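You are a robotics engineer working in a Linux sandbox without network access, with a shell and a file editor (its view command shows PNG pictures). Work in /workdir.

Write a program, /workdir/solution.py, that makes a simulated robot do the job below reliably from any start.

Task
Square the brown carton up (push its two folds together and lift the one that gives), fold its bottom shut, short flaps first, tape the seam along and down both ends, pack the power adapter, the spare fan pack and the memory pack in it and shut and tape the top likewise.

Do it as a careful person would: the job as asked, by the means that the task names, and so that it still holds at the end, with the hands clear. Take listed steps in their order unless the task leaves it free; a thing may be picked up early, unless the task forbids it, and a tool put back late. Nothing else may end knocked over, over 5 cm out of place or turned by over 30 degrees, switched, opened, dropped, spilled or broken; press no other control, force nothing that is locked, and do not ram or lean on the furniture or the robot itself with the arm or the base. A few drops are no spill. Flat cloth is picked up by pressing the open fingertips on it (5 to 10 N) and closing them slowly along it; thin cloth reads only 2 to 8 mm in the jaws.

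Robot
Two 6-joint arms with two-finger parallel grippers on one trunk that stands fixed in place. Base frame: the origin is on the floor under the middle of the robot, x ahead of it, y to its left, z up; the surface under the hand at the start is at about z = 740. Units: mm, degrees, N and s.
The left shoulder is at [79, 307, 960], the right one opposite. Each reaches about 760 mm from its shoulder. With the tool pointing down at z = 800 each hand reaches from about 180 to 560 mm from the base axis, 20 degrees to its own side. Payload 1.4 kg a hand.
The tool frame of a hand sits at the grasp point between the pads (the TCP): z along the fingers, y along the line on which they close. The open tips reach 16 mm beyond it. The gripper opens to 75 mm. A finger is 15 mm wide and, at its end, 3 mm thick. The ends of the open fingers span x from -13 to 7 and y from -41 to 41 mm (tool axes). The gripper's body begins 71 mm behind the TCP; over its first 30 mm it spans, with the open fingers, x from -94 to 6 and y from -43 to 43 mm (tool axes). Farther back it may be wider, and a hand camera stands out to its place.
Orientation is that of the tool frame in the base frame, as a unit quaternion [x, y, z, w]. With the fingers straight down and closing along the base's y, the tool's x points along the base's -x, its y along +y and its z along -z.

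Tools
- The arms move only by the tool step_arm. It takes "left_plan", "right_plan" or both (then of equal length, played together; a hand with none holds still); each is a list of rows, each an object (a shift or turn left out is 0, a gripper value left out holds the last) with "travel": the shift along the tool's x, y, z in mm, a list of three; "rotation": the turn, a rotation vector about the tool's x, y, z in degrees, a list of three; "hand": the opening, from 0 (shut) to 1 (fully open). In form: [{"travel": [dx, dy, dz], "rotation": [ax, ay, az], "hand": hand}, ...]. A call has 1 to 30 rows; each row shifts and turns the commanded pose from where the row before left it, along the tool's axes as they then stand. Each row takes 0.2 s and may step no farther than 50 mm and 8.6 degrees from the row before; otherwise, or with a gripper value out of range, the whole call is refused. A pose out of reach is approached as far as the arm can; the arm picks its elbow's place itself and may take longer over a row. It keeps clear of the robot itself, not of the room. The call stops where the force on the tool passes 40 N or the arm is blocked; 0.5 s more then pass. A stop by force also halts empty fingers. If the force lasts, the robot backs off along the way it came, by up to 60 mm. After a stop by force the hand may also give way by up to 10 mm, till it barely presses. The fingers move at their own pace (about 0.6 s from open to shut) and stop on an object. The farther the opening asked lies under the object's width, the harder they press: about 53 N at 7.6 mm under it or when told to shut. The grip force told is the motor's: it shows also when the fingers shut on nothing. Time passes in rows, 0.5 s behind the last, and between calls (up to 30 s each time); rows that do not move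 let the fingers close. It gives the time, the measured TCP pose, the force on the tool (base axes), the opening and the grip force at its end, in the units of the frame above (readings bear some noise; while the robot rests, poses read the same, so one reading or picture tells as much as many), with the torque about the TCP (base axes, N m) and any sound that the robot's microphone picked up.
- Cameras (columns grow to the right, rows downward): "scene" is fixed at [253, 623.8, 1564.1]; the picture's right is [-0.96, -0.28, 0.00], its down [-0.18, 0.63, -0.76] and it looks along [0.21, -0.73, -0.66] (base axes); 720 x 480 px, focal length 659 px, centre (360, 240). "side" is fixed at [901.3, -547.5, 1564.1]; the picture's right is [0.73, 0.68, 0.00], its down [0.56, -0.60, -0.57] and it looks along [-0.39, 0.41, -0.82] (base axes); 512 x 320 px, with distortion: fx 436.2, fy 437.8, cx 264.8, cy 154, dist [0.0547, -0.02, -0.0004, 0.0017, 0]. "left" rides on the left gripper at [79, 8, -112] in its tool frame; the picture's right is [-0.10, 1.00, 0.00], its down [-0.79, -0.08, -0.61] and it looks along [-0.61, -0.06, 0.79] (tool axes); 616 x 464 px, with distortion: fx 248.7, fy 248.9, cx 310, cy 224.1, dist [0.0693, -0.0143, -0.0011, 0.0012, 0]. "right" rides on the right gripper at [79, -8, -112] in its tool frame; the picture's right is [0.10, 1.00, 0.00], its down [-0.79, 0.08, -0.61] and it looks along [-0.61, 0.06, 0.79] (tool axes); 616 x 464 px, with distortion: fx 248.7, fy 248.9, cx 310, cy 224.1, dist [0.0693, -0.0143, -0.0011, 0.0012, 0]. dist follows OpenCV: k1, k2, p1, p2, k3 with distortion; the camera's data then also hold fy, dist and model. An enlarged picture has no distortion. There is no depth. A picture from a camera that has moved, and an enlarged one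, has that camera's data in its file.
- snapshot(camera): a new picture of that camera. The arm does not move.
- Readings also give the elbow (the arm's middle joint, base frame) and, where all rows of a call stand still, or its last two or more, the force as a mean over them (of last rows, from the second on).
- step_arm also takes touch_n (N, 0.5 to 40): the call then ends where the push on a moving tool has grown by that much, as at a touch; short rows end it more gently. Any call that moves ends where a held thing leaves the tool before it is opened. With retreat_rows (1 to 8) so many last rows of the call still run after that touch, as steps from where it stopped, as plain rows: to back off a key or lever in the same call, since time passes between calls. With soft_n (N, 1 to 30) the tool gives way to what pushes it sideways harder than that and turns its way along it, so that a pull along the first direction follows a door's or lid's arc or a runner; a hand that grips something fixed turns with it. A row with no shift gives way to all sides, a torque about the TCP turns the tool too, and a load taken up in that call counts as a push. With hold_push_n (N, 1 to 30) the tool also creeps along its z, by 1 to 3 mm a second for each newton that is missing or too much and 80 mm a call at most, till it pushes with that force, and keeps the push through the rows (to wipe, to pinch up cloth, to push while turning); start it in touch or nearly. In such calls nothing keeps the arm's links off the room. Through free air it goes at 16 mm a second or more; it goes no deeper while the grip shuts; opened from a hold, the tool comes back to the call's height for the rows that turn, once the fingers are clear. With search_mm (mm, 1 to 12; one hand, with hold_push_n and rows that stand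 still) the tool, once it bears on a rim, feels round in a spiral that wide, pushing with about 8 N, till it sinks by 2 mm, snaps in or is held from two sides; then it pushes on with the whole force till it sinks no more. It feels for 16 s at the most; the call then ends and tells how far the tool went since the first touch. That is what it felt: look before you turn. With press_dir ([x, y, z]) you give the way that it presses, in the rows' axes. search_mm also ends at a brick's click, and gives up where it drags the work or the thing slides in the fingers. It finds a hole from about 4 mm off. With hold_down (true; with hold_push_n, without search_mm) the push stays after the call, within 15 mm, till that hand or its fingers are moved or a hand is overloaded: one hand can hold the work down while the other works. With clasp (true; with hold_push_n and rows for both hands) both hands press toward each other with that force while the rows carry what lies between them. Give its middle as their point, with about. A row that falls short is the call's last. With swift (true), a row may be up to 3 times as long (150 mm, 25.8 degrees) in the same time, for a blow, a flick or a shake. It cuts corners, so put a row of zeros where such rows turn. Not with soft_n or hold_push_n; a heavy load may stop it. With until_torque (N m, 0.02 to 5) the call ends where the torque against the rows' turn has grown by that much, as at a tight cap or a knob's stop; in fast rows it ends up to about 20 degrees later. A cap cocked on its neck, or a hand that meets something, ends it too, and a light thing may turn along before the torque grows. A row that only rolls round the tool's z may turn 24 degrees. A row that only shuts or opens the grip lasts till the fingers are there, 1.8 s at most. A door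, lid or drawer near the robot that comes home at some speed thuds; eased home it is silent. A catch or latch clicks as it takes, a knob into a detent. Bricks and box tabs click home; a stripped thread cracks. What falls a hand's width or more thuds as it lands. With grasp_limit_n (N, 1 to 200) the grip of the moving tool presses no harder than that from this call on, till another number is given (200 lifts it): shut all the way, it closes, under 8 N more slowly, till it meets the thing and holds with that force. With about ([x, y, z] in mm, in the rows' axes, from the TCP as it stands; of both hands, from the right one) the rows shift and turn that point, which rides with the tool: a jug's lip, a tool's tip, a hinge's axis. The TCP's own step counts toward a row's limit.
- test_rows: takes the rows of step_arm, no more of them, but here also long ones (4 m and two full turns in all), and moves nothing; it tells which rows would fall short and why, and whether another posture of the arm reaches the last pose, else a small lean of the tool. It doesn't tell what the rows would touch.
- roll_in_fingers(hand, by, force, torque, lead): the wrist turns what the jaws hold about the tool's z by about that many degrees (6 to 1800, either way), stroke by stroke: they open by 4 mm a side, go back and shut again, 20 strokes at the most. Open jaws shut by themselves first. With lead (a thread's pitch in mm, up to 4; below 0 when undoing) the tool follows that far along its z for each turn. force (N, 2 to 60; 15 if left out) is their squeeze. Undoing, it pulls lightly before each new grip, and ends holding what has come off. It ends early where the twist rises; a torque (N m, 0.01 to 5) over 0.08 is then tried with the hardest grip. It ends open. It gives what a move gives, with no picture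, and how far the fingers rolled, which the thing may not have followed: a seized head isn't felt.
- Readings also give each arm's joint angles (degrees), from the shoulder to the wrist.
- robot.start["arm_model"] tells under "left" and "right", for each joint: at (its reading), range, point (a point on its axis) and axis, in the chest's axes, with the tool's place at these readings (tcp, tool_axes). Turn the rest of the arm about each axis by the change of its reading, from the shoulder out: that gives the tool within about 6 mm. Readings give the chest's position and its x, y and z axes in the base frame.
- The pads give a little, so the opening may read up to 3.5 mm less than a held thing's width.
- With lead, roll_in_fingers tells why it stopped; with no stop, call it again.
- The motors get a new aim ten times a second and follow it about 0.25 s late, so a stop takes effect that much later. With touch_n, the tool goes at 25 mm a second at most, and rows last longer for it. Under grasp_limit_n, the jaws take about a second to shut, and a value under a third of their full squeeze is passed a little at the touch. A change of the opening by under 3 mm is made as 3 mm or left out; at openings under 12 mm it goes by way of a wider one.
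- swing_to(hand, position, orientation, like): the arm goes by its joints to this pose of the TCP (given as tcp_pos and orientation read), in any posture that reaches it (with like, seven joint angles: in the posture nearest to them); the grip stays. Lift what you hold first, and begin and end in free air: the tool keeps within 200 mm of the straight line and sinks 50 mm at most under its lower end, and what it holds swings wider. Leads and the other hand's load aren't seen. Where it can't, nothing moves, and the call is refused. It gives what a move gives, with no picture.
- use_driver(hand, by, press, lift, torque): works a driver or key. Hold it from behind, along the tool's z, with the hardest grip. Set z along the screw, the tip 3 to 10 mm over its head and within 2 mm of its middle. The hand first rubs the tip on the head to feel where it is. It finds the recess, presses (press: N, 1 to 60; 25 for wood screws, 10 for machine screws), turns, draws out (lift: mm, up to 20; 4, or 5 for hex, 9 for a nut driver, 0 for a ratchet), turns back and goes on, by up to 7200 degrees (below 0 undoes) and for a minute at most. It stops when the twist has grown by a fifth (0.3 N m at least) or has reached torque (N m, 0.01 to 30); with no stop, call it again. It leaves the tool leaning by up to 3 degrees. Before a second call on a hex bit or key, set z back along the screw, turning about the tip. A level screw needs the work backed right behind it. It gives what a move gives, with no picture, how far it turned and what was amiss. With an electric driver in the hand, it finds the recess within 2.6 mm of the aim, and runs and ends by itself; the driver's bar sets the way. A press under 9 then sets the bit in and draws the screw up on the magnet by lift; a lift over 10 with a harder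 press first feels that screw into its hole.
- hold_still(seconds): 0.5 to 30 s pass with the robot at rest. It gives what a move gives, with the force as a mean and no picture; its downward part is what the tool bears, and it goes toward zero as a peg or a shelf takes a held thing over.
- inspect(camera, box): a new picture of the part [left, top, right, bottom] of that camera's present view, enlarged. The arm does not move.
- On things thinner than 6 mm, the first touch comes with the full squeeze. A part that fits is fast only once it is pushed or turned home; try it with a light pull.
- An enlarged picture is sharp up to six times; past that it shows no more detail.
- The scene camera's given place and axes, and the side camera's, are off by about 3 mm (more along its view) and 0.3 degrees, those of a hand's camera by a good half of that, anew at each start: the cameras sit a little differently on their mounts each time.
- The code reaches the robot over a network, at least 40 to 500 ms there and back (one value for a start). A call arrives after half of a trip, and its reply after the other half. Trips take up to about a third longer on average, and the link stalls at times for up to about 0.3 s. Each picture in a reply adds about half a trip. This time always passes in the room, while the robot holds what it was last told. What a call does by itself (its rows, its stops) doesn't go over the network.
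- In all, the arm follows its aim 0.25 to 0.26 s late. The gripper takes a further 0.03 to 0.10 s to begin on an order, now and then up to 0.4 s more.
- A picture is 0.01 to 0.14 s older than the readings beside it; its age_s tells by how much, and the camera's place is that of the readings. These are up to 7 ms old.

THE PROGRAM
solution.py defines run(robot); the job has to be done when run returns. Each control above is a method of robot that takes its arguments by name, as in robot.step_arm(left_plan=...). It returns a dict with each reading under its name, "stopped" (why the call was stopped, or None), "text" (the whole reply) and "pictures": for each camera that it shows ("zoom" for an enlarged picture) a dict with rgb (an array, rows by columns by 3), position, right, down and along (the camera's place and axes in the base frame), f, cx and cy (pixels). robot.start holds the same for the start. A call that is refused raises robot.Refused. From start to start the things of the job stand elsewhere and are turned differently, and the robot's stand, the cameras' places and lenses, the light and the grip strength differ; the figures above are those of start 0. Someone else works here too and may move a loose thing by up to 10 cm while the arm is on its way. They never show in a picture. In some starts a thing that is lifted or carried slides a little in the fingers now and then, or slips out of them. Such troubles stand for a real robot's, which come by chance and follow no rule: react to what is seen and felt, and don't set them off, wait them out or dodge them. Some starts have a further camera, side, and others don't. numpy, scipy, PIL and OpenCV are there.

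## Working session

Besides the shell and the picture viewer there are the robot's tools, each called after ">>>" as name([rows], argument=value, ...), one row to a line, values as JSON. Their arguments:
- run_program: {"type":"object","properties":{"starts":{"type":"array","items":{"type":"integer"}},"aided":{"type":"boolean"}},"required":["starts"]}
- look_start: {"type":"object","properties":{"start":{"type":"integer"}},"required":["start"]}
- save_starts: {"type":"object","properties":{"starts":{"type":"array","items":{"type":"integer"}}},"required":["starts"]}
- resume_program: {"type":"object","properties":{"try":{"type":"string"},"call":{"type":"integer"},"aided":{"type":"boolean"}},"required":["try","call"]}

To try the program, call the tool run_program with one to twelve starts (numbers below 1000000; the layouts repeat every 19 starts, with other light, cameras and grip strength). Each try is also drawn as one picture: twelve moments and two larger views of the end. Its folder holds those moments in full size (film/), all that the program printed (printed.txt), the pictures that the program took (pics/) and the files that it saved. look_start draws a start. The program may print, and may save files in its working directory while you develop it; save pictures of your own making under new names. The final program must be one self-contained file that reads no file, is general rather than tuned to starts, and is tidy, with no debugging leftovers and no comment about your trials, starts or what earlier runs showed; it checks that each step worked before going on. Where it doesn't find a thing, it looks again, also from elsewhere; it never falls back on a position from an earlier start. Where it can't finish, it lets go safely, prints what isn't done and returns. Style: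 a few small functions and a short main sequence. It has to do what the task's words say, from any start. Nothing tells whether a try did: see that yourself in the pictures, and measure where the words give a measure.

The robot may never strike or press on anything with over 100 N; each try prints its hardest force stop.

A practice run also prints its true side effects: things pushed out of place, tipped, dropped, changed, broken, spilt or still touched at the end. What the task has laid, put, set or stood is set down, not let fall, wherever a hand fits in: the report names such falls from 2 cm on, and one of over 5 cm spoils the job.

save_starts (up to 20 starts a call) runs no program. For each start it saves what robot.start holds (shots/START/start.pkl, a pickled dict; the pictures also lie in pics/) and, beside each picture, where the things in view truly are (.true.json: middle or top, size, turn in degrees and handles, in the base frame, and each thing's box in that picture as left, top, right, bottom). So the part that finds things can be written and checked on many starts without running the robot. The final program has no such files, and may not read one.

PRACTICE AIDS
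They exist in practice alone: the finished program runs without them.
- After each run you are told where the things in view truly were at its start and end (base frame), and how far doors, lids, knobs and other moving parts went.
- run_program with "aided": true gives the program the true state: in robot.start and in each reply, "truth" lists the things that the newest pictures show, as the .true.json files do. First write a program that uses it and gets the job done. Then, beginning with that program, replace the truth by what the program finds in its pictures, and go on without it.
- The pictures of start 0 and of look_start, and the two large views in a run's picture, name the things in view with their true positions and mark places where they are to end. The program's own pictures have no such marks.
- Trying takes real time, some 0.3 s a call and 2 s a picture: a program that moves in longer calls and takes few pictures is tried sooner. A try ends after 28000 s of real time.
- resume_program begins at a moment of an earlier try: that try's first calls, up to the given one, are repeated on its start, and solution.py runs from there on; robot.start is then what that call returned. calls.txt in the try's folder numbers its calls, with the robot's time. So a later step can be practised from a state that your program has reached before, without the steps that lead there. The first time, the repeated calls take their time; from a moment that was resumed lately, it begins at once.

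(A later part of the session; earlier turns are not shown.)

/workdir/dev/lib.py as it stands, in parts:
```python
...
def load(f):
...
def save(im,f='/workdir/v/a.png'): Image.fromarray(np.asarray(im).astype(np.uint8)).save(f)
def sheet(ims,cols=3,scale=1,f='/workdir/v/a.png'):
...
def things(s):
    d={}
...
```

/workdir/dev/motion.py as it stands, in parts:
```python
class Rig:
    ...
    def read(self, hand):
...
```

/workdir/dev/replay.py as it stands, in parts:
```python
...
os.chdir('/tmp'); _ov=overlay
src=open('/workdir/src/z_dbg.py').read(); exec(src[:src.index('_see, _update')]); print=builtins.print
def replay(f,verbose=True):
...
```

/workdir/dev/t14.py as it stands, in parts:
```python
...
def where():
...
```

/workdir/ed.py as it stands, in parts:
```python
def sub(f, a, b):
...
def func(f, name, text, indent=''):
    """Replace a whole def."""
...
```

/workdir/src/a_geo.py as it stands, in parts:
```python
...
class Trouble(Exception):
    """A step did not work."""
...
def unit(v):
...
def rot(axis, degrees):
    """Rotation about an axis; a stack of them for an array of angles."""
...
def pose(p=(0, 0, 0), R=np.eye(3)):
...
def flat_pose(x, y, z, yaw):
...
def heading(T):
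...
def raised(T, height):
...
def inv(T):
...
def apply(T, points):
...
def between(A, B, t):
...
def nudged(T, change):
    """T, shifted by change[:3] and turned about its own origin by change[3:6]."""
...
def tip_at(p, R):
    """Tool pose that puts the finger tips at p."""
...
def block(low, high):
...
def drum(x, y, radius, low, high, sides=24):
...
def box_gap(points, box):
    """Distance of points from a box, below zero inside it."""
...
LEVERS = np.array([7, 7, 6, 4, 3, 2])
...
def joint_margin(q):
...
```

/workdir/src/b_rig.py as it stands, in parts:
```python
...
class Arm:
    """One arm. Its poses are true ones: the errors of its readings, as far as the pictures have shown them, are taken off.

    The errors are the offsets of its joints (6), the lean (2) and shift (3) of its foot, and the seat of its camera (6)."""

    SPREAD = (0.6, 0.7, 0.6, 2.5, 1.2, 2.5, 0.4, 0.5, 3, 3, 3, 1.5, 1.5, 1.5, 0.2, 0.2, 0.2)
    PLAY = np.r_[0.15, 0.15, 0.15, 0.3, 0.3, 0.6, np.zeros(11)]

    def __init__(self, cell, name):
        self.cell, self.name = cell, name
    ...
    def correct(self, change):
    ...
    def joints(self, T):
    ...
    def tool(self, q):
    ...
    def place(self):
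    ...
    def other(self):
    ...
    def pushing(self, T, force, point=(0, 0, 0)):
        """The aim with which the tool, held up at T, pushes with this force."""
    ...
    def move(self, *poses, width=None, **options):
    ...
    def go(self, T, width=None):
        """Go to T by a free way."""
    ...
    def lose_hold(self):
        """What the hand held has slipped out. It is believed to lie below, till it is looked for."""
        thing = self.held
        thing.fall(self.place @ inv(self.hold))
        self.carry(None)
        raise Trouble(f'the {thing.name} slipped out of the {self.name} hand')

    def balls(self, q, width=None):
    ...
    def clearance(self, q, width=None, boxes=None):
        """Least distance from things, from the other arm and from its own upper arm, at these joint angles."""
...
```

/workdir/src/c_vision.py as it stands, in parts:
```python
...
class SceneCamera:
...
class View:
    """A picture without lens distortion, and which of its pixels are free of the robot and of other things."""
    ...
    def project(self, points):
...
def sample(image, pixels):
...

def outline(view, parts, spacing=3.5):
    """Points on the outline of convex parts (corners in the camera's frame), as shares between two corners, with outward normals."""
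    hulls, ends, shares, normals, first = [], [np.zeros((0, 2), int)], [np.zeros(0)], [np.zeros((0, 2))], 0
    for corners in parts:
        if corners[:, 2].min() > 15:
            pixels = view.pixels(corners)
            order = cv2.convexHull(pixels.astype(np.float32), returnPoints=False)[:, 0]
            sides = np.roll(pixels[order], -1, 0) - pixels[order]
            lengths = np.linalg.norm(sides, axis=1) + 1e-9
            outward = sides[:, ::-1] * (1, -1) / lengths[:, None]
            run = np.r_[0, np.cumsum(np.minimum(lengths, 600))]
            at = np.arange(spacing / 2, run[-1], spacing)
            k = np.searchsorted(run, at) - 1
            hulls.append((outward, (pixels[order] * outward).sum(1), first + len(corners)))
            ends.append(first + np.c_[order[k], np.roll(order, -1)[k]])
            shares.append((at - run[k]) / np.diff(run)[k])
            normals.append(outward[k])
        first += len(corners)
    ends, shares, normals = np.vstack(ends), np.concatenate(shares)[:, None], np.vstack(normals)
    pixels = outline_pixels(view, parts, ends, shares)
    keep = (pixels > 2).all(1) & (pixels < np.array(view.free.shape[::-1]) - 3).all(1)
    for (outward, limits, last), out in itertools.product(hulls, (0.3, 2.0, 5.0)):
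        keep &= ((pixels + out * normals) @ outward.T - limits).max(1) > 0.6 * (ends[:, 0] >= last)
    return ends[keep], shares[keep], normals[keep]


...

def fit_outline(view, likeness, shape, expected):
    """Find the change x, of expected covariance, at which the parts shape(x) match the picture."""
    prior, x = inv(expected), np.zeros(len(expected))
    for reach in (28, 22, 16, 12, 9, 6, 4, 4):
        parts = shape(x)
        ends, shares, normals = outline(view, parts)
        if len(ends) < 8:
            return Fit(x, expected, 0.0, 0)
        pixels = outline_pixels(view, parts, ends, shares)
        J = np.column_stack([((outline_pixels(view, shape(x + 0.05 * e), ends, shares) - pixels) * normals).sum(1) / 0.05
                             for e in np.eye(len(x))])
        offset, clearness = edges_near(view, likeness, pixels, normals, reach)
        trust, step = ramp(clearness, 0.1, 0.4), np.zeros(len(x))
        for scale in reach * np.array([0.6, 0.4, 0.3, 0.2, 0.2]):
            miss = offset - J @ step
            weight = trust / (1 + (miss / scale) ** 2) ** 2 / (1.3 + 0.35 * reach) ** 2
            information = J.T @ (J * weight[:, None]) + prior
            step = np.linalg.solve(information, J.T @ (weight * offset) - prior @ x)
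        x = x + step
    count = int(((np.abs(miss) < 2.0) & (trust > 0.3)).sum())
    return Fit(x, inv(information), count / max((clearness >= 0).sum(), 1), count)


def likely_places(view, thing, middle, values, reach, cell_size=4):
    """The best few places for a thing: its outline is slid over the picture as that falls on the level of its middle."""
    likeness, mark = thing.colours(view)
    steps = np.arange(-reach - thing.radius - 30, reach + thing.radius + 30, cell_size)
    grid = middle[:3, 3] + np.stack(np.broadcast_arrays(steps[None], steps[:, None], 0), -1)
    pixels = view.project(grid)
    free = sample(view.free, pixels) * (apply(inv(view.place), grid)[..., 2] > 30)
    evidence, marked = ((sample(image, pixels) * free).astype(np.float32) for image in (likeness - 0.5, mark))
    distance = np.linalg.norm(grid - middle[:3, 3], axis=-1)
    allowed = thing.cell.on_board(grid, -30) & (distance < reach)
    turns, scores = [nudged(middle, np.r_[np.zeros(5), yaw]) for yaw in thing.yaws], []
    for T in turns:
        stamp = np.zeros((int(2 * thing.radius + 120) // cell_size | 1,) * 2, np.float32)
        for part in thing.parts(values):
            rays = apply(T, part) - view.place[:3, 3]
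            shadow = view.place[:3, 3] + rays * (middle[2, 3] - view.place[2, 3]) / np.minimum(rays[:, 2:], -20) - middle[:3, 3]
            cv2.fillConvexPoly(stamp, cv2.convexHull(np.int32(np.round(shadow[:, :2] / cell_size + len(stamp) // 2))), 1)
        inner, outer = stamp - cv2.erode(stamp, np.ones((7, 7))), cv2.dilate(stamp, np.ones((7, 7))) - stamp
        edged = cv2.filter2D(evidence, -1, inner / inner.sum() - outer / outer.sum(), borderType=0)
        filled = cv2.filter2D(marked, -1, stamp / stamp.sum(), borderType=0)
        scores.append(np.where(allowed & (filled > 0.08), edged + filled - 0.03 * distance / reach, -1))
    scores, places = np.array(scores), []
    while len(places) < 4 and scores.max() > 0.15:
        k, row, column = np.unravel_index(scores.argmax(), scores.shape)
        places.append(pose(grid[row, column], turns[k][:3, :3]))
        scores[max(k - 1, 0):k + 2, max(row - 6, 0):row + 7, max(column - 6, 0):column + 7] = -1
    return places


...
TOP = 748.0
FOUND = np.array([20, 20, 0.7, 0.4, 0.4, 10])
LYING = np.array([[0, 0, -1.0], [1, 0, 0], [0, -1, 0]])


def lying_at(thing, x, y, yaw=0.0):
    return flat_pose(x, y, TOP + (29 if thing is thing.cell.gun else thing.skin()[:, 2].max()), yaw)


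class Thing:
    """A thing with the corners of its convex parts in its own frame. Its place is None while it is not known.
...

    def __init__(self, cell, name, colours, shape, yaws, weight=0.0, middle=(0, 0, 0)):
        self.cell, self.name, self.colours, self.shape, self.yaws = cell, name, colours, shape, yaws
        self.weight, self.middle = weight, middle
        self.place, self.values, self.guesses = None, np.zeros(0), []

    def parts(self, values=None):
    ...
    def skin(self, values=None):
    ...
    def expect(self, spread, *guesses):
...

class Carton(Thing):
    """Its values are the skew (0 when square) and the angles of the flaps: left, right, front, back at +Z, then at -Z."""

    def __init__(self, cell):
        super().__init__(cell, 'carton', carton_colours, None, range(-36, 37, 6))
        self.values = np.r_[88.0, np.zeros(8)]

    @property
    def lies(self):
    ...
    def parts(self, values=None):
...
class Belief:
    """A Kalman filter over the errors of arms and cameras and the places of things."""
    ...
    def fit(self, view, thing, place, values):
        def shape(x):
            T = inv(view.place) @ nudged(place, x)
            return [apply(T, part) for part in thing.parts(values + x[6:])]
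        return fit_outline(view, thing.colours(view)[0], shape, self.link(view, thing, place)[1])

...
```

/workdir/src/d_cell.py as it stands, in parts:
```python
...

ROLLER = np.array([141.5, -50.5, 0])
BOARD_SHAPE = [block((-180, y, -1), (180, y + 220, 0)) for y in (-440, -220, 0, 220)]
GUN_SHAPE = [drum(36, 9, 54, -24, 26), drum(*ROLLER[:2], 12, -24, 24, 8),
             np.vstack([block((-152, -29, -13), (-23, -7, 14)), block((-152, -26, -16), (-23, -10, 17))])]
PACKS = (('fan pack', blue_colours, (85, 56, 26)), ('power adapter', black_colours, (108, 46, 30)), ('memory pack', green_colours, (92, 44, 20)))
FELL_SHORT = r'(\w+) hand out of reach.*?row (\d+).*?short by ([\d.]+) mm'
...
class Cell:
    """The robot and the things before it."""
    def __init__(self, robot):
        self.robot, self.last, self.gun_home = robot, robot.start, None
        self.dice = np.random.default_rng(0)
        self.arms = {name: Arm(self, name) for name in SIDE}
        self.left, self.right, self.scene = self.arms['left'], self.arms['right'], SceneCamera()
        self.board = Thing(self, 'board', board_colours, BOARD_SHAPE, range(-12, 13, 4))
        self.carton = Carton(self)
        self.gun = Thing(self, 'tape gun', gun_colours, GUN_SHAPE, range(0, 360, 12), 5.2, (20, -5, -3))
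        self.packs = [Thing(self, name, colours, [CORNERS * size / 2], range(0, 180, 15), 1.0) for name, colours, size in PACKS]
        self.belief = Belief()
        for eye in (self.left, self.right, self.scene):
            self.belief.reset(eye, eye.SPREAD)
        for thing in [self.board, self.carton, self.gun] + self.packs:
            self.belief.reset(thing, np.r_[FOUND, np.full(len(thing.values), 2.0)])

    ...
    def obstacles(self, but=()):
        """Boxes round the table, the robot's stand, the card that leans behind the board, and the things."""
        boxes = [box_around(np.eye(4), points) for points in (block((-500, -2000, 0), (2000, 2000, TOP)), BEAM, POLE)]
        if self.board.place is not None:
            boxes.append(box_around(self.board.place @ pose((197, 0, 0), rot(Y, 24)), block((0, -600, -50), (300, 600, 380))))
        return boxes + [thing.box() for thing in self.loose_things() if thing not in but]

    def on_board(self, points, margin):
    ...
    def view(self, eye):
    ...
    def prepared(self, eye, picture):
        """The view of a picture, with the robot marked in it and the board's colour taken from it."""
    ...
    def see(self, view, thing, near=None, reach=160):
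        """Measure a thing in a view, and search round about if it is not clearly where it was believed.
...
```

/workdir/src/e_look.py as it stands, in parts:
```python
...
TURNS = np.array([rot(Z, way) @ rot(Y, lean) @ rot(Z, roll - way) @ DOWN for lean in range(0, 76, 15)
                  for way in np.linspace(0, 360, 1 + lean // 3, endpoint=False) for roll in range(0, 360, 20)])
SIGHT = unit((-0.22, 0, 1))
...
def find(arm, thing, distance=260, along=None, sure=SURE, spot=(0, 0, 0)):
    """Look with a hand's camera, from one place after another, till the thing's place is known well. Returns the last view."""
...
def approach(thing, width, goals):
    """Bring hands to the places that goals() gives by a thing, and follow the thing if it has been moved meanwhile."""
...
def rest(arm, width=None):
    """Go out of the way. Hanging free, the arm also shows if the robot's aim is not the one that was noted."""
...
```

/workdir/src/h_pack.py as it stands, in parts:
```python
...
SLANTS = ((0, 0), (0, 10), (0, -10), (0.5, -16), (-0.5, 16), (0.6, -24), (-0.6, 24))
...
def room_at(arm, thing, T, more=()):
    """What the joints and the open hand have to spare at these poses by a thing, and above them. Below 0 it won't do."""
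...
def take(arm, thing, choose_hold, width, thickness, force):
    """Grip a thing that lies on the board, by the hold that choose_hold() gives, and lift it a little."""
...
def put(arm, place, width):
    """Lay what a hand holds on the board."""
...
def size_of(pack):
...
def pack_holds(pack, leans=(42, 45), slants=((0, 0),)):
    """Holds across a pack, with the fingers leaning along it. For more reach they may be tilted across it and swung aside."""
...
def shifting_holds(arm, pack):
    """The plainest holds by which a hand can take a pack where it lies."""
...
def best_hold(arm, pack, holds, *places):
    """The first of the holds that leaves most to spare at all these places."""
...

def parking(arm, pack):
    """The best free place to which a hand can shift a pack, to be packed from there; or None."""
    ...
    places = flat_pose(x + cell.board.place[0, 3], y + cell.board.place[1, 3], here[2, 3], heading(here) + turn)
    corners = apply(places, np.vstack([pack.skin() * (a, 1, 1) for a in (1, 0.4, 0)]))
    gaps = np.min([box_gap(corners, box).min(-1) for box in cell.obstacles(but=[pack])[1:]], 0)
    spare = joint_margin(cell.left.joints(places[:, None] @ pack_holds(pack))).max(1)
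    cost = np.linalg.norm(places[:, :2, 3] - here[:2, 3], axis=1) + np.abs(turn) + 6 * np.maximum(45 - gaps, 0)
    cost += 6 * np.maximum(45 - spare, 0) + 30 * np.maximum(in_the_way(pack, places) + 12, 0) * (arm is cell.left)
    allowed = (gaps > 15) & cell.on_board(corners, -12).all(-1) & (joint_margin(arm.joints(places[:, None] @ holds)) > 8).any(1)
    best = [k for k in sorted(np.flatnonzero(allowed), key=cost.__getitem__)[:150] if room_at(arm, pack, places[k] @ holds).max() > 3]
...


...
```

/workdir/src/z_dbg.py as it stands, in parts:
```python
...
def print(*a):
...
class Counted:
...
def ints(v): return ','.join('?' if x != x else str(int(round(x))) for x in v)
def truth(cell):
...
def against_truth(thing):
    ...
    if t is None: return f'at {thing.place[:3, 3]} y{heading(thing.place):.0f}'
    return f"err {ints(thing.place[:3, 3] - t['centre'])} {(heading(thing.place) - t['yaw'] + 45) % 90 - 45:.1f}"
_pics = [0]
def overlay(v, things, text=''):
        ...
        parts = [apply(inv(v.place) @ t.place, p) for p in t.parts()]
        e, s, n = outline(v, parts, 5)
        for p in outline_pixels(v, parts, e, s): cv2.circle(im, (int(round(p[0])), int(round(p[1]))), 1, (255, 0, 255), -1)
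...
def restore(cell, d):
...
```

```bash
cd /workdir; cat > /tmp/e1.py <<'EOF'
exec(open('/workdir/ed.py').read())
func('e_look.py', 'viewpoint', '''
def outlooks(arm, target, distance):
    """The free joint angles at which the hand's camera faces the target, from this far or, if there are but few, from nearer by."""
    q = np.zeros((0, 6))
    for share in (1, 0.8, 0.65):
        more = arm.joints(pose(target, TURNS) @ pose(-share * distance * SIGHT - (79, 0, -112)))
        more = more[joint_margin(more) > 8]
        q = np.vstack([q, more[arm.clearance(more) > 20]]) if len(more) else q
        if len(q) > 25:
            break
    return q


def viewpoint(arm, thing, target, distance, tried=(), along=None):
    """Joint angles from which the hand's camera has a free view of the target: near by, but unlike those tried."""
    q = outlooks(arm, target, distance)
    if len(q) == 0:
        raise Trouble(f'the {arm.name} hand cannot get a view of the {thing.name}')
    eyes = apply(arm.tool(q), (79, 0, -112))
    rays = np.linspace(eyes, target, 10)[:-1]
    others, radii = arm.other.balls(arm.other.q)
    gaps = [(cdist(rays.reshape(-1, 3), others) - radii - 40).min(1).reshape(rays.shape[:-1])]
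    gaps += [box_gap(rays, box) - 15 for box in arm.cell.obstacles(but=[thing])[1:]]
    cost = np.linalg.norm((q - arm.order) * LEVERS, axis=1) + 30 * np.maximum(-np.min(gaps, (0, 1)), 0)
    cost += 100 * np.maximum(35 - arm.clearance(q), 0) + 40 * arm.cell.dice.random(len(q))
    cost += 2500 * (1 - (target - eyes) @ unit(-Z if along is None else along) / np.linalg.norm(target - eyes, axis=1))
    for earlier in tried:
        cost += 15 * np.maximum(80 - np.linalg.norm((q - earlier) * (1, 1, 1, 1, 1.5, 0.6), axis=1), 0)
    return q[cost.argmin()]
''')
EOF
python3 /tmp/e1.py; python3 dev/t20.py | grep from; cat > dev/t21.py <<'EOF'
exec(open('/workdir/dev/replay.py').read().split("if __name__")[0])
d=load('/workdir/runs/081_start47/cp_room.pkl'); c=Cell(Counted(type('R',(),dict(start=d['cell']['last'],Refused=None)))); restore(c,d)
p=c.packs[1]; print(p.place[:3,3],heading(p.place))
leans=(8, 16, 0, 24, -8, 32, -16, 40, -24, 46, 54)
for arm in (c.left,c.right):
    for sl in SLANTS+((0.6,-34),(-0.6,34),(0,-34),(0,34),(0.6,34),(-0.6,-34),(0.3,34),(-0.3,34),(0.3,-34),(-0.3,-34),(0.8,-24),(-0.8,24)):
        H=pack_holds(p,leans,(sl,)); T=p.place@H; r=room_at(arm,p,T); k=r.argmax()
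        if r[k]>-25: print(arm.name,sl,f'{r[k]:.0f}','lean',leans[k//2],'end',k%2,ints(arm.joints(T[k])),f'gap {arm.clearance(arm.joints(T[k]),75,c.obstacles(but=[p])[1:]):.0f}')
EOF
python3 dev/t21.py
```

```text
from 26,-40,144,49,77,-89 to 0,-23,126,71,102,-98 259,-373,984 clear 60.00101851845011 33.745397511421345
from 31,-12,119,62,96,92 to 20,-5,124,69,118,-56 273,-335,961 clear 61.214407142005626 67.69256424711205
[692.4 -13.6 762.6] 80.57093474124973
left (-0.6, 24) -22 lean 54 end 0 20,94,8,30,56,-52 gap -9
left (-0.6, 34) -11 lean 54 end 0 22,82,33,12,65,-43 gap -9
left (-0.3, 34) -24 lean 54 end 0 21,95,6,30,59,-39 gap 1
left (-0.8, 24) -6 lean 54 end 0 21,83,31,14,58,-54 gap -4
right (0.5, -16) 1 lean 54 end 1 19,81,36,14,61,-41 gap 3
right (0.6, -24) -5 lean 46 end 1 23,82,30,21,76,-37 gap 5
right (0.6, -34) -0 lean 46 end 1 25,80,33,18,85,-29 gap 5
right (0, -34) -3 lean 54 end 1 20,82,34,13,68,-17 gap -1
right (0.3, -34) -2 lean 54 end 1 22,77,45,5,74,-23 gap 0
right (-0.3, -34) -18 lean 54 end 1 18,93,12,27,61,-12 gap -2
right (0.8, -24) 6 lean 46 end 1 24,77,42,12,81,-40 gap 8
```

```bash
cd /workdir; cat > /tmp/e1.py <<'EOF'
exec(open('/workdir/ed.py').read())
func('h_pack.py', 'room_at', '''
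def room_at(arm, thing, T, more=(), width=75):
    """What the joints and the open hand have to spare at these poses by a thing, and above them. Below 0 it won't do."""
    q, above = arm.joints(T), arm.joints(raised(T, 60))
    gap = arm.clearance(q, width, [*arm.cell.obstacles(but=[thing])[1:], *more])
    return np.minimum(np.minimum(joint_margin(q), joint_margin(above)) - 4, gap - 2)
''')
sub('h_pack.py', '''def parking(arm, pack):''', '''def room_round(thing, places):
    """How far a thing at these places would be from the other things and from the board's edge."""
    corners = apply(places, np.vstack([thing.skin() * (a, 1, 1) for a in (1, 0.4, 0)]))
    gaps = np.min([box_gap(corners, box).min(-1) for box in thing.cell.obstacles(but=[thing])[1:]], 0)
    return np.where(thing.cell.on_board(corners, -12).all(-1), gaps, -1)


def parking(arm, pack):''')
sub('h_pack.py', '''    corners = apply(places, np.vstack([pack.skin() * (a, 1, 1) for a in (1, 0.4, 0)]))
    gaps = np.min([box_gap(corners, box).min(-1) for box in cell.obstacles(but=[pack])[1:]], 0)
    spare = joint_margin(cell.left.joints(places[:, None] @ pack_holds(pack))).max(1)
''', '''    gaps, spare = room_round(pack, places), joint_margin(cell.left.joints(places[:, None] @ pack_holds(pack))).max(1)
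''')
sub('h_pack.py', "(gaps > 15) & cell.on_board(corners, -12).all(-1) & (joint", "(gaps > 15) & (joint")
func('h_pack.py', 'park', '''
def drag(pack):
    """With a finger tip on its top, slide a pack that cannot be gripped to where there is more room for that."""
    cell, grips = pack.cell, pack_holds(pack, (0, 20, 40))
    places = pose([rot(Z, way) @ X * far for far in (50, 80, 110) for way in range(0, 360, 15)]) @ pack.place
    room = np.max([room_at(arm, pack, places[:, None] @ grips).max(1) for arm in cell.arms.values()], 0)
    gaps = np.minimum(room_round(pack, places), room_round(pack, (places + pack.place) / 2) + 15)
    shift = pose(places[np.argmax(np.minimum(room, 15) + 3 * np.minimum(gaps, 20)), :3, 3] - pack.place[:3, 3])
    fingers = tip_at(apply(pack.place, (0, 0, size_of(pack)[2] / 2)), TURNS)
    rooms = {arm: np.min([room_at(arm, pack, T, cell.obstacles()[:1], 0) for T in (fingers, shift @ fingers)], 0) for arm in cell.arms.values()}
    arm = max(rooms, key=lambda arm: rooms[arm].max())
    if rooms[arm].max() < 0:
        raise Trouble(f'the {pack.name} is out of reach')
    hold = inv(pack.place) @ fingers[np.argmax(np.minimum(rooms[arm], 10))]
    approach(pack, 0, lambda: {arm: raised(pack.place @ hold, 60)})
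    T = pack.place @ hold
    pack.expect(FOUND, (shift @ pack.place, pack.values))
    arm.move(raised(T, 10), *[arm.pushing(P, -7 * Z, (0, 0, 16)) for P in (T, shift @ T)], raised(shift @ T, 60), step=6)


def park(pack):
    """Shift a pack to a better place."""
    cell, width = pack.cell, size_of(pack)[1]
    for arm in (cell.left, cell.right):
        place = parking(arm, pack)
        if place is not None:
            take(arm, pack, lambda: best_hold(arm, pack, shifting_holds(arm, pack), pack.place, place), width + 25, width, 18)
            T = place @ arm.hold
            arm.move(raised(pack.place @ arm.hold, 48), raised(T, 48), step=20, turn=5)
            put(arm, place, width + 25)
            break
    else:
        drag(pack)
    rest(cell.right)
    find(cell.left, pack, 280)
''')
EOF
python3 /tmp/e1.py; awk '/CHECKPOINT surveyed/{f=1} f' runs/081_start44/log.txt | sed -n 8,30p | cut -c1-100; cat > dev/t22.py <<'EOF'
exec(open('/workdir/dev/replay.py').read().split("if __name__")[0])
c,v,p,r=replay('/workdir/runs/081_start44/s028.pkl',False); arm=c.left
place=parking(arm,p); print(p.place[:3,3],heading(p.place),place[:3,3],heading(place))
h=best_hold(arm,p,shifting_holds(arm,p),p.place,place)
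for t in np.linspace(0,1,6): print(ints(arm.joints(raised(between(p.place@h,place@h,t),48))))
EOF
python3 dev/t22.py
```

```text
TROUBLE a hand cannot reach its aim < park make_room doing
[40] l 252,-12,96 F4,0,3 w55 | 380,-330,753 y90 t0 88,0,0,0,0
PRINT Trouble: a hand cannot reach its aim.
[41] l 253,-92,92 F0,1,1 w55 | 380,-330,753 y90 t0 88,0,0,0,0
[43] l 249,-21,93 F-2,0,-2 w55 | 380,-330,753 y90 t0 88,0,0,0,0
[44] l 250,-4,94 F1,0,2 w55 | 380,-330,753 y90 t0 88,0,0,0,0
[45] l 249,-2,94 F2,-2,3 w55 | 380,-330,753 y90 t0 88,0,0,0,0
[46] l 249,-1,94 F1,-1,1 w75 | 380,-330,753 y90 t0 88,0,0,0,0
[47] l 251,-55,95 F2,1,1 w75 | 380,-330,753 y90 t0 88,0,0,0,0
[48] r -72,-303,90 F-1,1,0 w75 | 380,-330,753 y90 t0 88,0,0,0,0
see29 left carton 0.99/168 d1.5 err -1,0,2,0 T 88,0,0,0,0 E 87,0,0,0,0
see30 scene fan pack NO
see31 left fan pack 1.00/113 d0.8 err 2,3,0 -0.7
[56] l 248,-41,71 F1,-1,1 w75 | 380,-330,753 y90 t0 88,0,0,0,0
[57] l 249,-3,70 F0,0,0 w75 | 380,-330,753 y90 t0 88,0,0,0,0
[58] l 249,-1,69 F-2,-1,0 w55 | 380,-330,753 y90 t0 88,0,0,0,0
[59] l 251,-11,70 F1,0,0 w55 | 380,-330,753 y90 t0 88,0,0,0,0
[60] l 362,-47,39 F-2,1,-2 w55 | 380,-330,753 y90 t0 88,0,0,0,0
[61] l 361,-19,39 F0,0,0 w55 | 380,-330,753 y90 t0 88,0,0,0,0
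[62] l 361,-3,38 F0,1,1 w55 | 380,-330,753 y90 t0 88,0,0,0,0
[63] l 361,-2,38 F0,-2,0 w55 | 380,-330,753 y90 t0 88,0,0,0,0
[64] l 361,-2,39 F0,-1,-1 w75 | 380,-330,753 y90 t0 88,0,0,0,0
[65] l 364,-57,41 F1,0,1 w75 | 380,-330,753 y90 t0 88,0,0,0,0
[302.  -78.9 760.7] 172.73200173847718 [335.5  31.7 760.7] -172.26799826152282
56,47,74,51,95,49
54,43,80,48,95,49
51,40,86,46,95,50
49,37,91,44,95,50
46,35,95,42,95,50
43,33,99,41,95,50
```

```bash
cd /workdir; cat > /tmp/e1.py <<'EOF'
exec(open('/workdir/ed.py').read())
sub('h_pack.py', '''            T = place @ arm.hold
            arm.move(raised(pack.place @ arm.hold, 48), raised(T, 48), step=20, turn=5)
''', '''            arm.move(raised(pack.place @ arm.hold, 48), step=20)
            arm.go(raised(place @ arm.hold, 48))
''')
EOF
python3 /tmp/e1.py; cat > dev/t23.py <<'EOF'
exec(open('/workdir/dev/replay.py').read().split("if __name__")[0])
ims=[]
for n in (111,112,114,115,117,118):
    d=load(f'/workdir/runs/077_start10/s{n:03d}.pkl'); st=d['state']; c=Cell(Counted(type('R',(),dict(start=st['cell']['last'],Refused=None)))); restore(c,st)
    v=c.prepared(c.right,d['picture']); t=truth(c).get('red tape gun'); 
    if n==111: print(t, c.board.place[:3,3])
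    xs=np.arange(-180,181,0.8); g=np.stack(np.broadcast_arrays(650+xs[None]*0+xs[:,None]*-1,-190-xs[None],795.),-1)
    ims.append(np.uint8(sample(v.rgb,v.project(g))))
save(np.vstack([np.hstack(ims[:3]),np.hstack(ims[3:])]))
EOF
python3 dev/t23.py
```

```text
{'name': 'red tape gun', 'centre': [687.0, -210.0, 769.0], 'size': [307.0, 125.0, 58.0], 'yaw': -84.0, 'tilt': 174, 'foot_top_z': [730.0, 807.0], 'handles': [[694.0, -115.0, 765.0]]} [ 461.2 -283.1  747.9]
```

View /workdir/v/a.png

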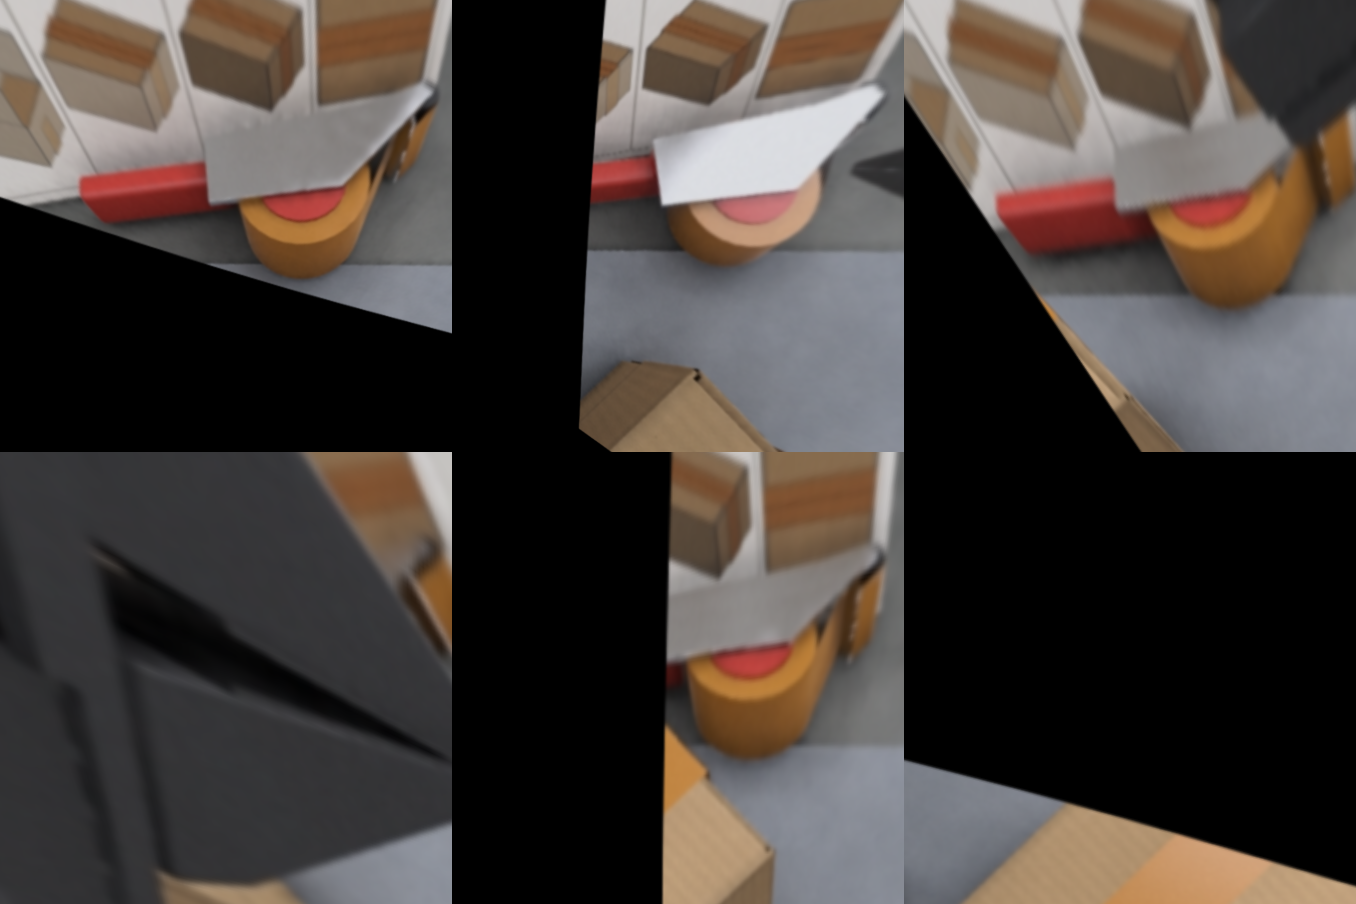

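```bash
cd /workdir; python3 - <<'EOF'
exec(open('/workdir/dev/lib.py').read())
names=set()
for s in range(19):
    T=things(s); b=np.array(T['grey work board']['centre']); names|=set(T)
    l=T.get('carton leaflet')
    if l: print(s,np.array(l['centre'])-b,l['yaw'],l.get('tilt'),l['size'])
print([n for n in names if 'carton' not in n])
EOF
for r in 077_start13 074_start8; do python3 - <<EOF
exec(open('/workdir/dev/replay.py').read().split("if __name__")[0])
for f in sorted(glob.glob('/workdir/runs/$r/s*.pkl'))[-30:]:
    t=[t for t in load(f)['state']['cell']['last'].get('truth') or [] if 'gun' in t['name'] or 'leaflet' in t['name']]
    if t: print(f[-12:],t); break
EOF
done
```

```text
['memory pack', 'grey work board', 'power adapter', 'spare fan pack', 'red tape gun']
t13/s088.pkl [{'name': 'red tape gun', 'centre': [629.0, -451.0, 797.0], 'size': [307.0, 125.0, 58.0], 'yaw': 97.0, 'tilt': 90, 'foot_top_z': [684.0, 911.0], 'handles': [[640.0, -544.0, 780.0]]}]
rt8/s098.pkl [{'name': 'red tape gun', 'centre': [648.0, -446.0, 793.0], 'size': [307.0, 125.0, 58.0], 'yaw': 84.0, 'tilt': 56, 'foot_top_z': [681.0, 905.0], 'handles': [[649.0, -540.0, 777.0]]}]
```

```bash
cd /workdir; python3 - <<'EOF'
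exec(open('/workdir/dev/lib.py').read())
ims=[]
for s in range(19):
    b=np.array(things(s)['grey work board']['centre'],float); best=None
    for k in (s,s+19):
        st=load(f'/workdir/shots/{k}/start.pkl')
        for cam in ('scene',):
            v=View(SceneCamera(),st['pictures'][cam])
            g=np.stack(np.broadcast_arrays(b[0]+np.arange(330,130,-2.)[:,None],b[1]+np.arange(450,-450,-2.)[None],740.),-1)
            im=np.uint8(sample(v.rgb,v.project(g))); sc=(im.min(-1)>150).sum()
            if best is None or sc>best[0]: best=sc,im
    im=best[1].copy()
    for d,col in ((197,(255,0,255)),(240,(0,255,0))): im[(330-d)//2,::3]=col
    cv2.putText(im,str(s),(3,20),0,0.7,(255,255,0),2); ims.append(im)
ims+=[0*ims[0]]*2
save(np.vstack([np.hstack(ims[k:k+3]) for k in range(0,21,3)]))
EOF
```

```text
(no output)
```

View /workdir/v/a.png

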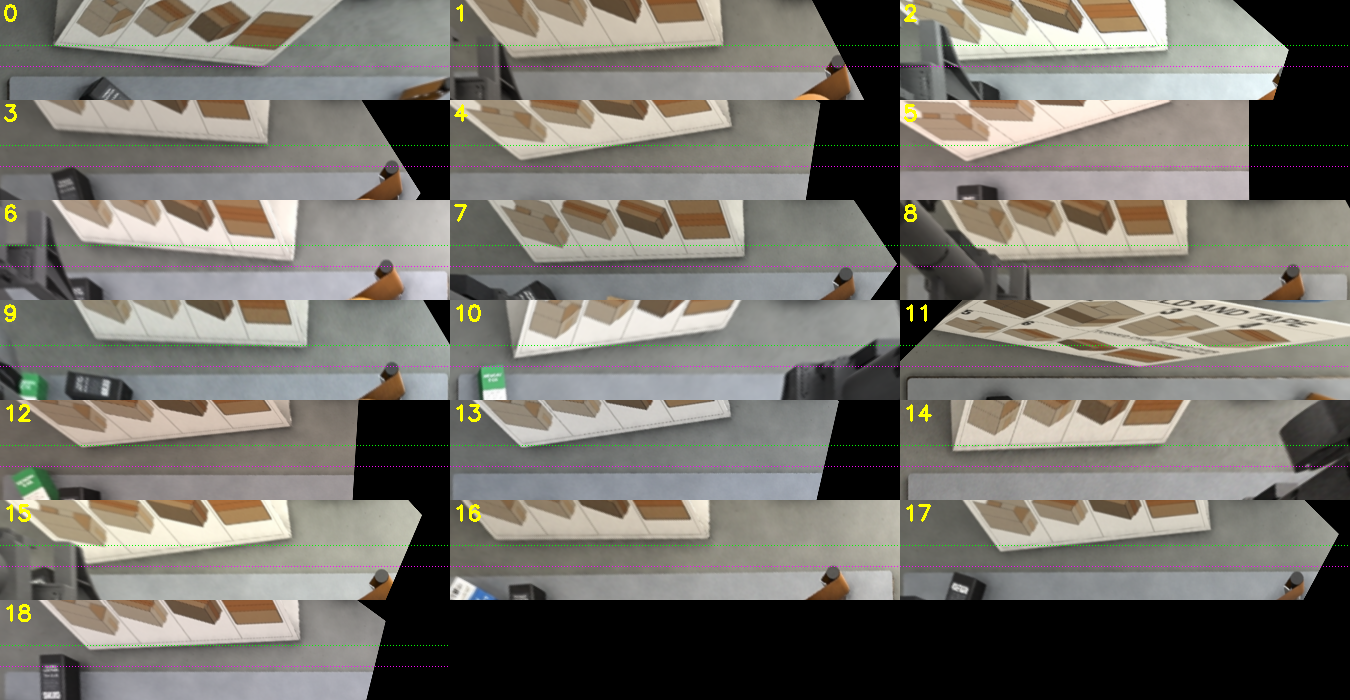

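```bash
cd /workdir; cat > /tmp/e1.py <<'EOF'
exec(open('/workdir/ed.py').read())
sub('d_cell.py', "block((0, -600, -50), (300, 600, 380))", "block((0, -230, -50), (300, 450, 380))")
sub('d_cell.py', '''ROLLER = np.array([141.5, -50.5, 0])
''', '')
sub('d_cell.py', '''GUN_SHAPE = [drum(36, 9, 54, -24, 26), drum(*ROLLER[:2], 12, -24, 24, 8),
             np.vstack([block((-152, -29, -13), (-23, -7, 14)), block((-152, -26, -16), (-23, -10, 17))])]
''', '')
sub('d_cell.py', '''        self.carton = Carton(self)
        self.gun = Thing(self, 'tape gun', gun_colours, GUN_SHAPE, range(0, 360, 12), 5.2, (20, -5, -3))
''', '''        self.carton, self.gun = Carton(self), Gun(self)
''')
sub('c_vision.py', '''LYING = np''', '''ROLLER = np.array([141.5, -50.5, 0])
LYING = np''')
func('c_vision.py', 'lying_at', '''
def lying_at(thing, x, y, yaw=0.0, tilt=np.eye(3)):
    """The pose of a thing that rests on the board."""
    return flat_pose(x, y, TOP - (np.vstack(thing.parts()) @ tilt[2]).min(), yaw) @ pose(R=tilt)
''')
sub('c_vision.py', '''    def __init__(self, cell, name, colours, shape, yaws, weight=0.0, middle=(0, 0, 0)):
''', '''    outlined = None

    def __init__(self, cell, name, colours, shape, yaws, weight=0.0, middle=(0, 0, 0)):
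''')
sub('c_vision.py', '''        self.place, self.values, self.guesses = None, np.zeros(0), []
''', '''        self.place, self.values, self.guesses, self.fallen = None, np.zeros(0), [], False
''')
sub('c_vision.py', '''class Carton(Thing):''', '''class Gun(Thing):
    """Its x runs from the handle to the nose and its z along the reel's hub. Its parts are reel, roller, handle and the plate under them,
    which only hides the others."""

    outlined = 3
    RESTS = (np.eye(3), rot(X, 180), rot(Y, -21) @ rot(X, -90), rot(Y, -6) @ rot(X, 90), rot(Y, -12) @ rot(X, -50), rot(Y, -12) @ rot(X, -130))

    def __init__(self, cell):
        handle = np.vstack([block((-152, -29, -13), (-23, -7, 14)), block((-152, -26, -16), (-23, -10, 17))])
        plate = np.array([(x, y, z) for x, y in ((-40, -40), (-40, 14), (72, 14), (150, -50), (143, -60)) for z in (-29, -27)])
        shape = [drum(36, 9, 54, -24, 26), drum(*ROLLER[:2], 12, -24, 24, 8), handle, plate]
        super().__init__(cell, 'tape gun', gun_colours, shape, range(0, 360, 12), 5.2, (20, -5, -3))

    def fall(self, place):
        """It may lie on either side, stand on either edge or lean on something."""
        self.expect((20, 20, 7, 11, 11, 10), *[(lying_at(self, *place[:2, 3], heading(place), R), self.values) for R in self.RESTS])


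class Carton(Thing):''')
sub('c_vision.py', "def outline(view, parts, spacing=3.5):", "def outline(view, parts, outlined=None, spacing=3.5):")
sub('c_vision.py', '''with outward normals."""''', '''with outward normals.

    Parts after the first outlined ones only hide these."""''')
sub('c_vision.py', '''    keep = (pixels > 2).all(1) & (pixels < np.array(view.free.shape[::-1]) - 3).all(1)
''', '''    keep = (pixels > 2).all(1) & (pixels < np.array(view.free.shape[::-1]) - 3).all(1) & (ends[:, 0] < sum(map(len, parts[:outlined])))
''')
sub('c_vision.py', "def fit_outline(view, likeness, shape, expected):", "def fit_outline(view, thing, shape, expected):")
sub('c_vision.py', "    prior, x = inv(expected), np.zeros(len(expected))\n", "    likeness, prior, x = thing.colours(view)[0], inv(expected), np.zeros(len(expected))\n")
sub('c_vision.py', "outline(view, parts)\n", "outline(view, parts, thing.outlined)\n")
sub('c_vision.py', "fit_outline(view, thing.colours(view)[0], shape,", "fit_outline(view, thing, shape,")
sub('c_vision.py', "for part in thing.parts(values):\n            rays", "for part in thing.parts(values)[:thing.outlined]:\n            rays")
sub('c_vision.py', "on_board(grid, -30)", "on_board(grid, -130 if thing.fallen else -30)")
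sub('b_rig.py', '''        thing.fall(self.place @ inv(self.hold))
''', '''        thing.fall(self.place @ inv(self.hold))
        thing.fallen = True
''')
sub('z_dbg.py', "outline(v, parts, 5)", "outline(v, parts, t.outlined, 5)")
sub('z_dbg.py', '''    return f"err {ints(thing.place[:3, 3] - t['centre'])} {(heading(thing.place) - t['yaw'] + 45) % 90 - 45:.1f}"''',
 '''    extra = f" tilt {np.degrees(np.arccos(thing.place[2, 2])):.0f}/{t.get('tilt', 0)} h {ints(apply(thing.place, (-93.5, -18, 0.5)) - t['handles'][0])} g{len(thing.guesses)}" if thing is cell.gun and thing.fallen else ''
    return f"err {ints(thing.place[:3, 3] - t['centre'])} {(heading(thing.place) - t['yaw'] + 45) % 90 - 45:.1f}" + extra''')
EOF
python3 /tmp/e1.py; cat > dev/t24.py <<'EOF'
"""t24.py RUN first last: the saved looks for a fallen gun, each from scratch"""
exec(open('/workdir/dev/replay.py').read().split("if __name__")[0])
ims=[]
for run,a,b in zip(sys.argv[1::3],sys.argv[2::3],sys.argv[3::3]):
  G=None; files=[f'/workdir/runs/{run}/s{n:03d}.pkl' for n in range(int(a),int(b)+1)]
  tr=[t for f in files for t in load(f)['state']['cell']['last'].get('truth') or [] if 'gun' in t['name']][:1]
  for f in files:
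    d=load(f); st=d['state']
    if d['thing']!='tape gun': continue
    c=Cell(Counted(type('R',(),dict(start=st['cell']['last'],Refused=None)))); restore(c,st); c.last['truth']=tr
    G=c.gun.place if G is None else G
    c.gun.fall(G); c.gun.fallen=True; v=c.prepared(c.scene if d['eye']=='scene' else c.arms[d['eye']],d['picture']); fits=[]; F=Belief.fit
    def fit(self,view,thing,place,values):
        r=F(self,view,thing,place,values); fits.append((r,(place,values))); return r
    Belief.fit=fit; t0=time.time(); r=c.see(v,c.gun,G,450 if d['eye']=='scene' else 280); Belief.fit=F
    fits.sort(key=lambda p:-p[0].share**3*p[0].count)
    if r>1e9: a_,p=fits[0]; c.gun.place,c.gun.values=p; c.gun.correct(a_.change)
    print(f[-12:-4],d['eye'],[(round(a.share,2),a.count,int(np.degrees(np.arccos(nudged(p[0],a.change)[2,2])))) for a,p in fits[:4]],round(r,1),against_truth(c.gun),f'{time.time()-t0:.0f}s')
    ims.append(overlay(v,[c.gun],f[-12:-4]+f' {r:.1f}'))
sheet(ims,5,0.5)
EOF
OMP_NUM_THREADS=1 python3 dev/t24.py 077_start10 108 117 077_start13 67 76 074_start8 77 86
```

```text
t10/s108 right [(np.float64(0.96), 50, 173), (np.float64(0.96), 50, 174), (np.float64(0.94), 50, 174), (np.float64(0.67), 29, 91)] 17.7 err 0,-10,6 -7.2 tilt 174/174 h 12,-12,4 g1 2s
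t10/s109 right [(np.float64(1.0), 56, 3), (np.float64(1.0), 55, 10), (np.float64(1.0), 55, 175), (np.float64(1.0), 55, 173)] 15.1 err 23,-2,11 -5.2 tilt 10/174 h -3,-4,3 g3 2s
t10/s110 scene [(np.float64(0.9), 46, 175), (np.float64(0.9), 46, 175), (np.float64(0.66), 45, 126), (np.float64(0.49), 32, 53)] 10.5 err -3,1,5 0.5 tilt 176/174 h -3,0,5 g0 2s
t10/s111 right [(np.float64(0.85), 131, 171), (np.float64(0.85), 131, 171), (np.float64(0.43), 76, 95), (np.float64(0.44), 70, 6)] 2.1 err 2,-5,3 -0.6 tilt 172/174 h 4,-6,1 g0 2s
t10/s112 right [(np.float64(0.9), 86, 175), (np.float64(0.89), 85, 176), (np.float64(0.57), 64, 135), (np.float64(0.48), 39, 49)] 6.8 err -1,-1,7 2.1 tilt 176/174 h -3,-1,11 g0 2s
t10/s113 scene [(np.float64(1.0), 46, 175), (np.float64(0.98), 46, 175), (np.float64(0.8), 44, 126), (np.float64(0.71), 32, 52)] 10.7 err -3,1,5 0.6 tilt 176/174 h -3,1,5 g0 2s
t10/s114 right [(np.float64(0.13), 4, 129), (np.float64(0.06), 2, 93), (np.float64(0.0), 0, 0), (np.float64(0.0), 0, 180)] inf err -226,-3,37 17.9 tilt 130/174 h -261,-7,40 g5 1s
t10/s115 right [(np.float64(0.0), 0, 0), (np.float64(0.0), 0, 180), (np.float64(0.0), 0, 90), (np.float64(0.0), 0, 90)] inf err -234,9,8 17.8 tilt 0/174 h -296,-7,12 g5 1s
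t10/s116 scene [(np.float64(0.9), 46, 175), (np.float64(0.9), 46, 175), (np.float64(0.66), 45, 126), (np.float64(0.48), 32, 53)] 10.6 err -3,1,5 0.6 tilt 176/174 h -3,1,5 g0 2s
t10/s117 right [(np.float64(0.56), 30, 175), (np.float64(0.51), 37, 52), (np.float64(0.46), 37, 173), (np.float64(0.46), 36, 176)] inf err -47,-39,3 -41.1 tilt 176/174 h 12,-202,1 g5 2s
t13/s067 right [(np.float64(0.89), 97, 90), (np.float64(0.69), 64, 92), (np.float64(0.58), 65, 93), (np.float64(0.48), 57, 89)] 2.6 err 2,1,-2 -0.5 tilt 90/90 h 1,1,-1 g0 2s
t13/s068 right [(np.float64(0.5), 57, 89), (np.float64(0.5), 55, 88), (np.float64(0.49), 38, 83), (np.float64(0.46), 39, 63)] inf err -3,93,-2 -7.3 tilt 89/90 h -14,278,-9 g5 2s
t13/s069 scene [(np.float64(0.97), 30, 75), (np.float64(0.73), 41, 88), (np.float64(0.68), 38, 89), (np.float64(0.63), 40, 116)] 14.5 err 8,29,-1 -6.7 tilt 76/90 h 3,31,-11 g0 2s
t13/s070 right [(np.float64(0.86), 84, 91), (np.float64(0.63), 53, 89), (np.float64(0.52), 63, 15), (np.float64(0.51), 55, 87)] 3.6 err 2,-1,-1 0.2 tilt 91/90 h 2,-1,-1 g0 2s
t13/s071 right [(np.float64(0.49), 44, 45), (np.float64(0.48), 40, 135), (np.float64(0.46), 39, 136), (np.float64(0.37), 38, 137)] inf err 52,65,7 44.5 tilt 46/90 h 90,240,20 g5 2s
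t13/s072 scene [(np.float64(0.47), 45, 76), (np.float64(0.51), 35, 51), (np.float64(0.44), 47, 89), (np.float64(0.45), 33, 91)] inf err 8,44,-1 -6.0 tilt 77/90 h 3,48,-17 g5 2s
t13/s073 right [(0.0, 0, 0), (0.0, 0, 180), (0.0, 0, 90), (0.0, 0, 90)] inf err -9,67,-20 11.0 tilt 0/90 h 26,76,-2 g5 1s
t13/s074 right [(np.float64(0.99), 67, 90), (np.float64(0.99), 67, 90), (np.float64(0.82), 42, 88), (np.float64(0.68), 48, 3)] 5.4 err 2,0,0 0.2 tilt 90/90 h 2,1,-1 g0 2s
t13/s075 scene [(np.float64(0.47), 45, 76), (np.float64(0.44), 47, 89), (np.float64(0.48), 33, 51), (np.float64(0.43), 33, 90)] inf err 8,44,-1 -5.9 tilt 77/90 h 3,48,-17 g5 2s
t13/s076 right [(np.float64(0.0), 0, 0), (np.float64(0.0), 0, 180), (np.float64(0.0), 0, 89), (np.float64(0.0), 0, 90)] inf err -9,67,-20 11.0 tilt 0/90 h 26,76,-2 g5 1s
rt8/s077 right [(np.float64(0.8), 88, 57), (np.float64(0.79), 86, 57), (np.float64(0.78), 85, 57), (np.float64(0.7), 82, 67)] 3.1 err -2,4,9 1.7 tilt 57/56 h 0,4,6 g0 2s
rt8/s078 right [(np.float64(0.82), 117, 57), (np.float64(0.82), 113, 59), (np.float64(0.76), 110, 56), (np.float64(0.54), 83, 20)] 4.2 err -5,4,7 3.1 tilt 59/56 h -2,4,5 g0 2s
rt8/s079 scene [(np.float64(0.8), 64, 55), (np.float64(0.8), 64, 55), (np.float64(0.69), 65, 10), (np.float64(0.64), 60, 7)] 11.9 err -15,-8,12 -1.9 tilt 56/56 h -19,-9,20 g0 2s
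rt8/s080 right [(np.float64(0.09), 13, 92), (np.float64(0.09), 13, 49), (np.float64(0.09), 10, 130), (np.float64(0.07), 9, 4)] inf err -131,148,4 16.0 tilt 92/56 h -224,227,-1 g5 1s
rt8/s081 right [(np.float64(0.8), 90, 55), (np.float64(0.78), 80, 68), (np.float64(0.76), 78, 69), (np.float64(0.74), 79, 53)] 5.0 err -10,-1,8 2.9 tilt 56/56 h -5,0,5 g0 2s
rt8/s082 scene [(np.float64(0.75), 55, 14), (np.float64(0.73), 53, 15), (np.float64(0.74), 43, 54), (np.float64(0.57), 43, 173)] 10.2 err 11,2,-16 -3.9 tilt 14/56 h 12,3,-15 g0 2s
rt8/s083 right [(np.float64(1.0), 70, 54), (np.float64(1.0), 69, 54), (np.float64(0.99), 69, 54), (np.float64(0.72), 42, 134)] 7.7 err -10,-5,10 3.9 tilt 54/56 h -4,-4,4 g0 2s
rt8/s084 right [(0.0, 0, 0), (0.0, 0, 180), (0.0, 0, 90), (0.0, 0, 90)] inf err -128,144,-16 12.9 tilt 0/56 h -220,209,0 g5 1s
rt8/s085 scene [(np.float64(0.82), 63, 14), (np.float64(0.82), 63, 14), (np.float64(0.82), 63, 13), (np.float64(0.81), 50, 54)] 9.3 err 11,2,-16 -4.1 tilt 14/56 h 12,2,-15 g0 2s
rt8/s086 right [(np.float64(1.0), 76, 56), (np.float64(0.99), 75, 56), (np.float64(0.99), 75, 56), (np.float64(0.74), 57, 16)] 6.7 err -11,1,11 2.3 tilt 57/56 h -8,1,9 g0 2s
```

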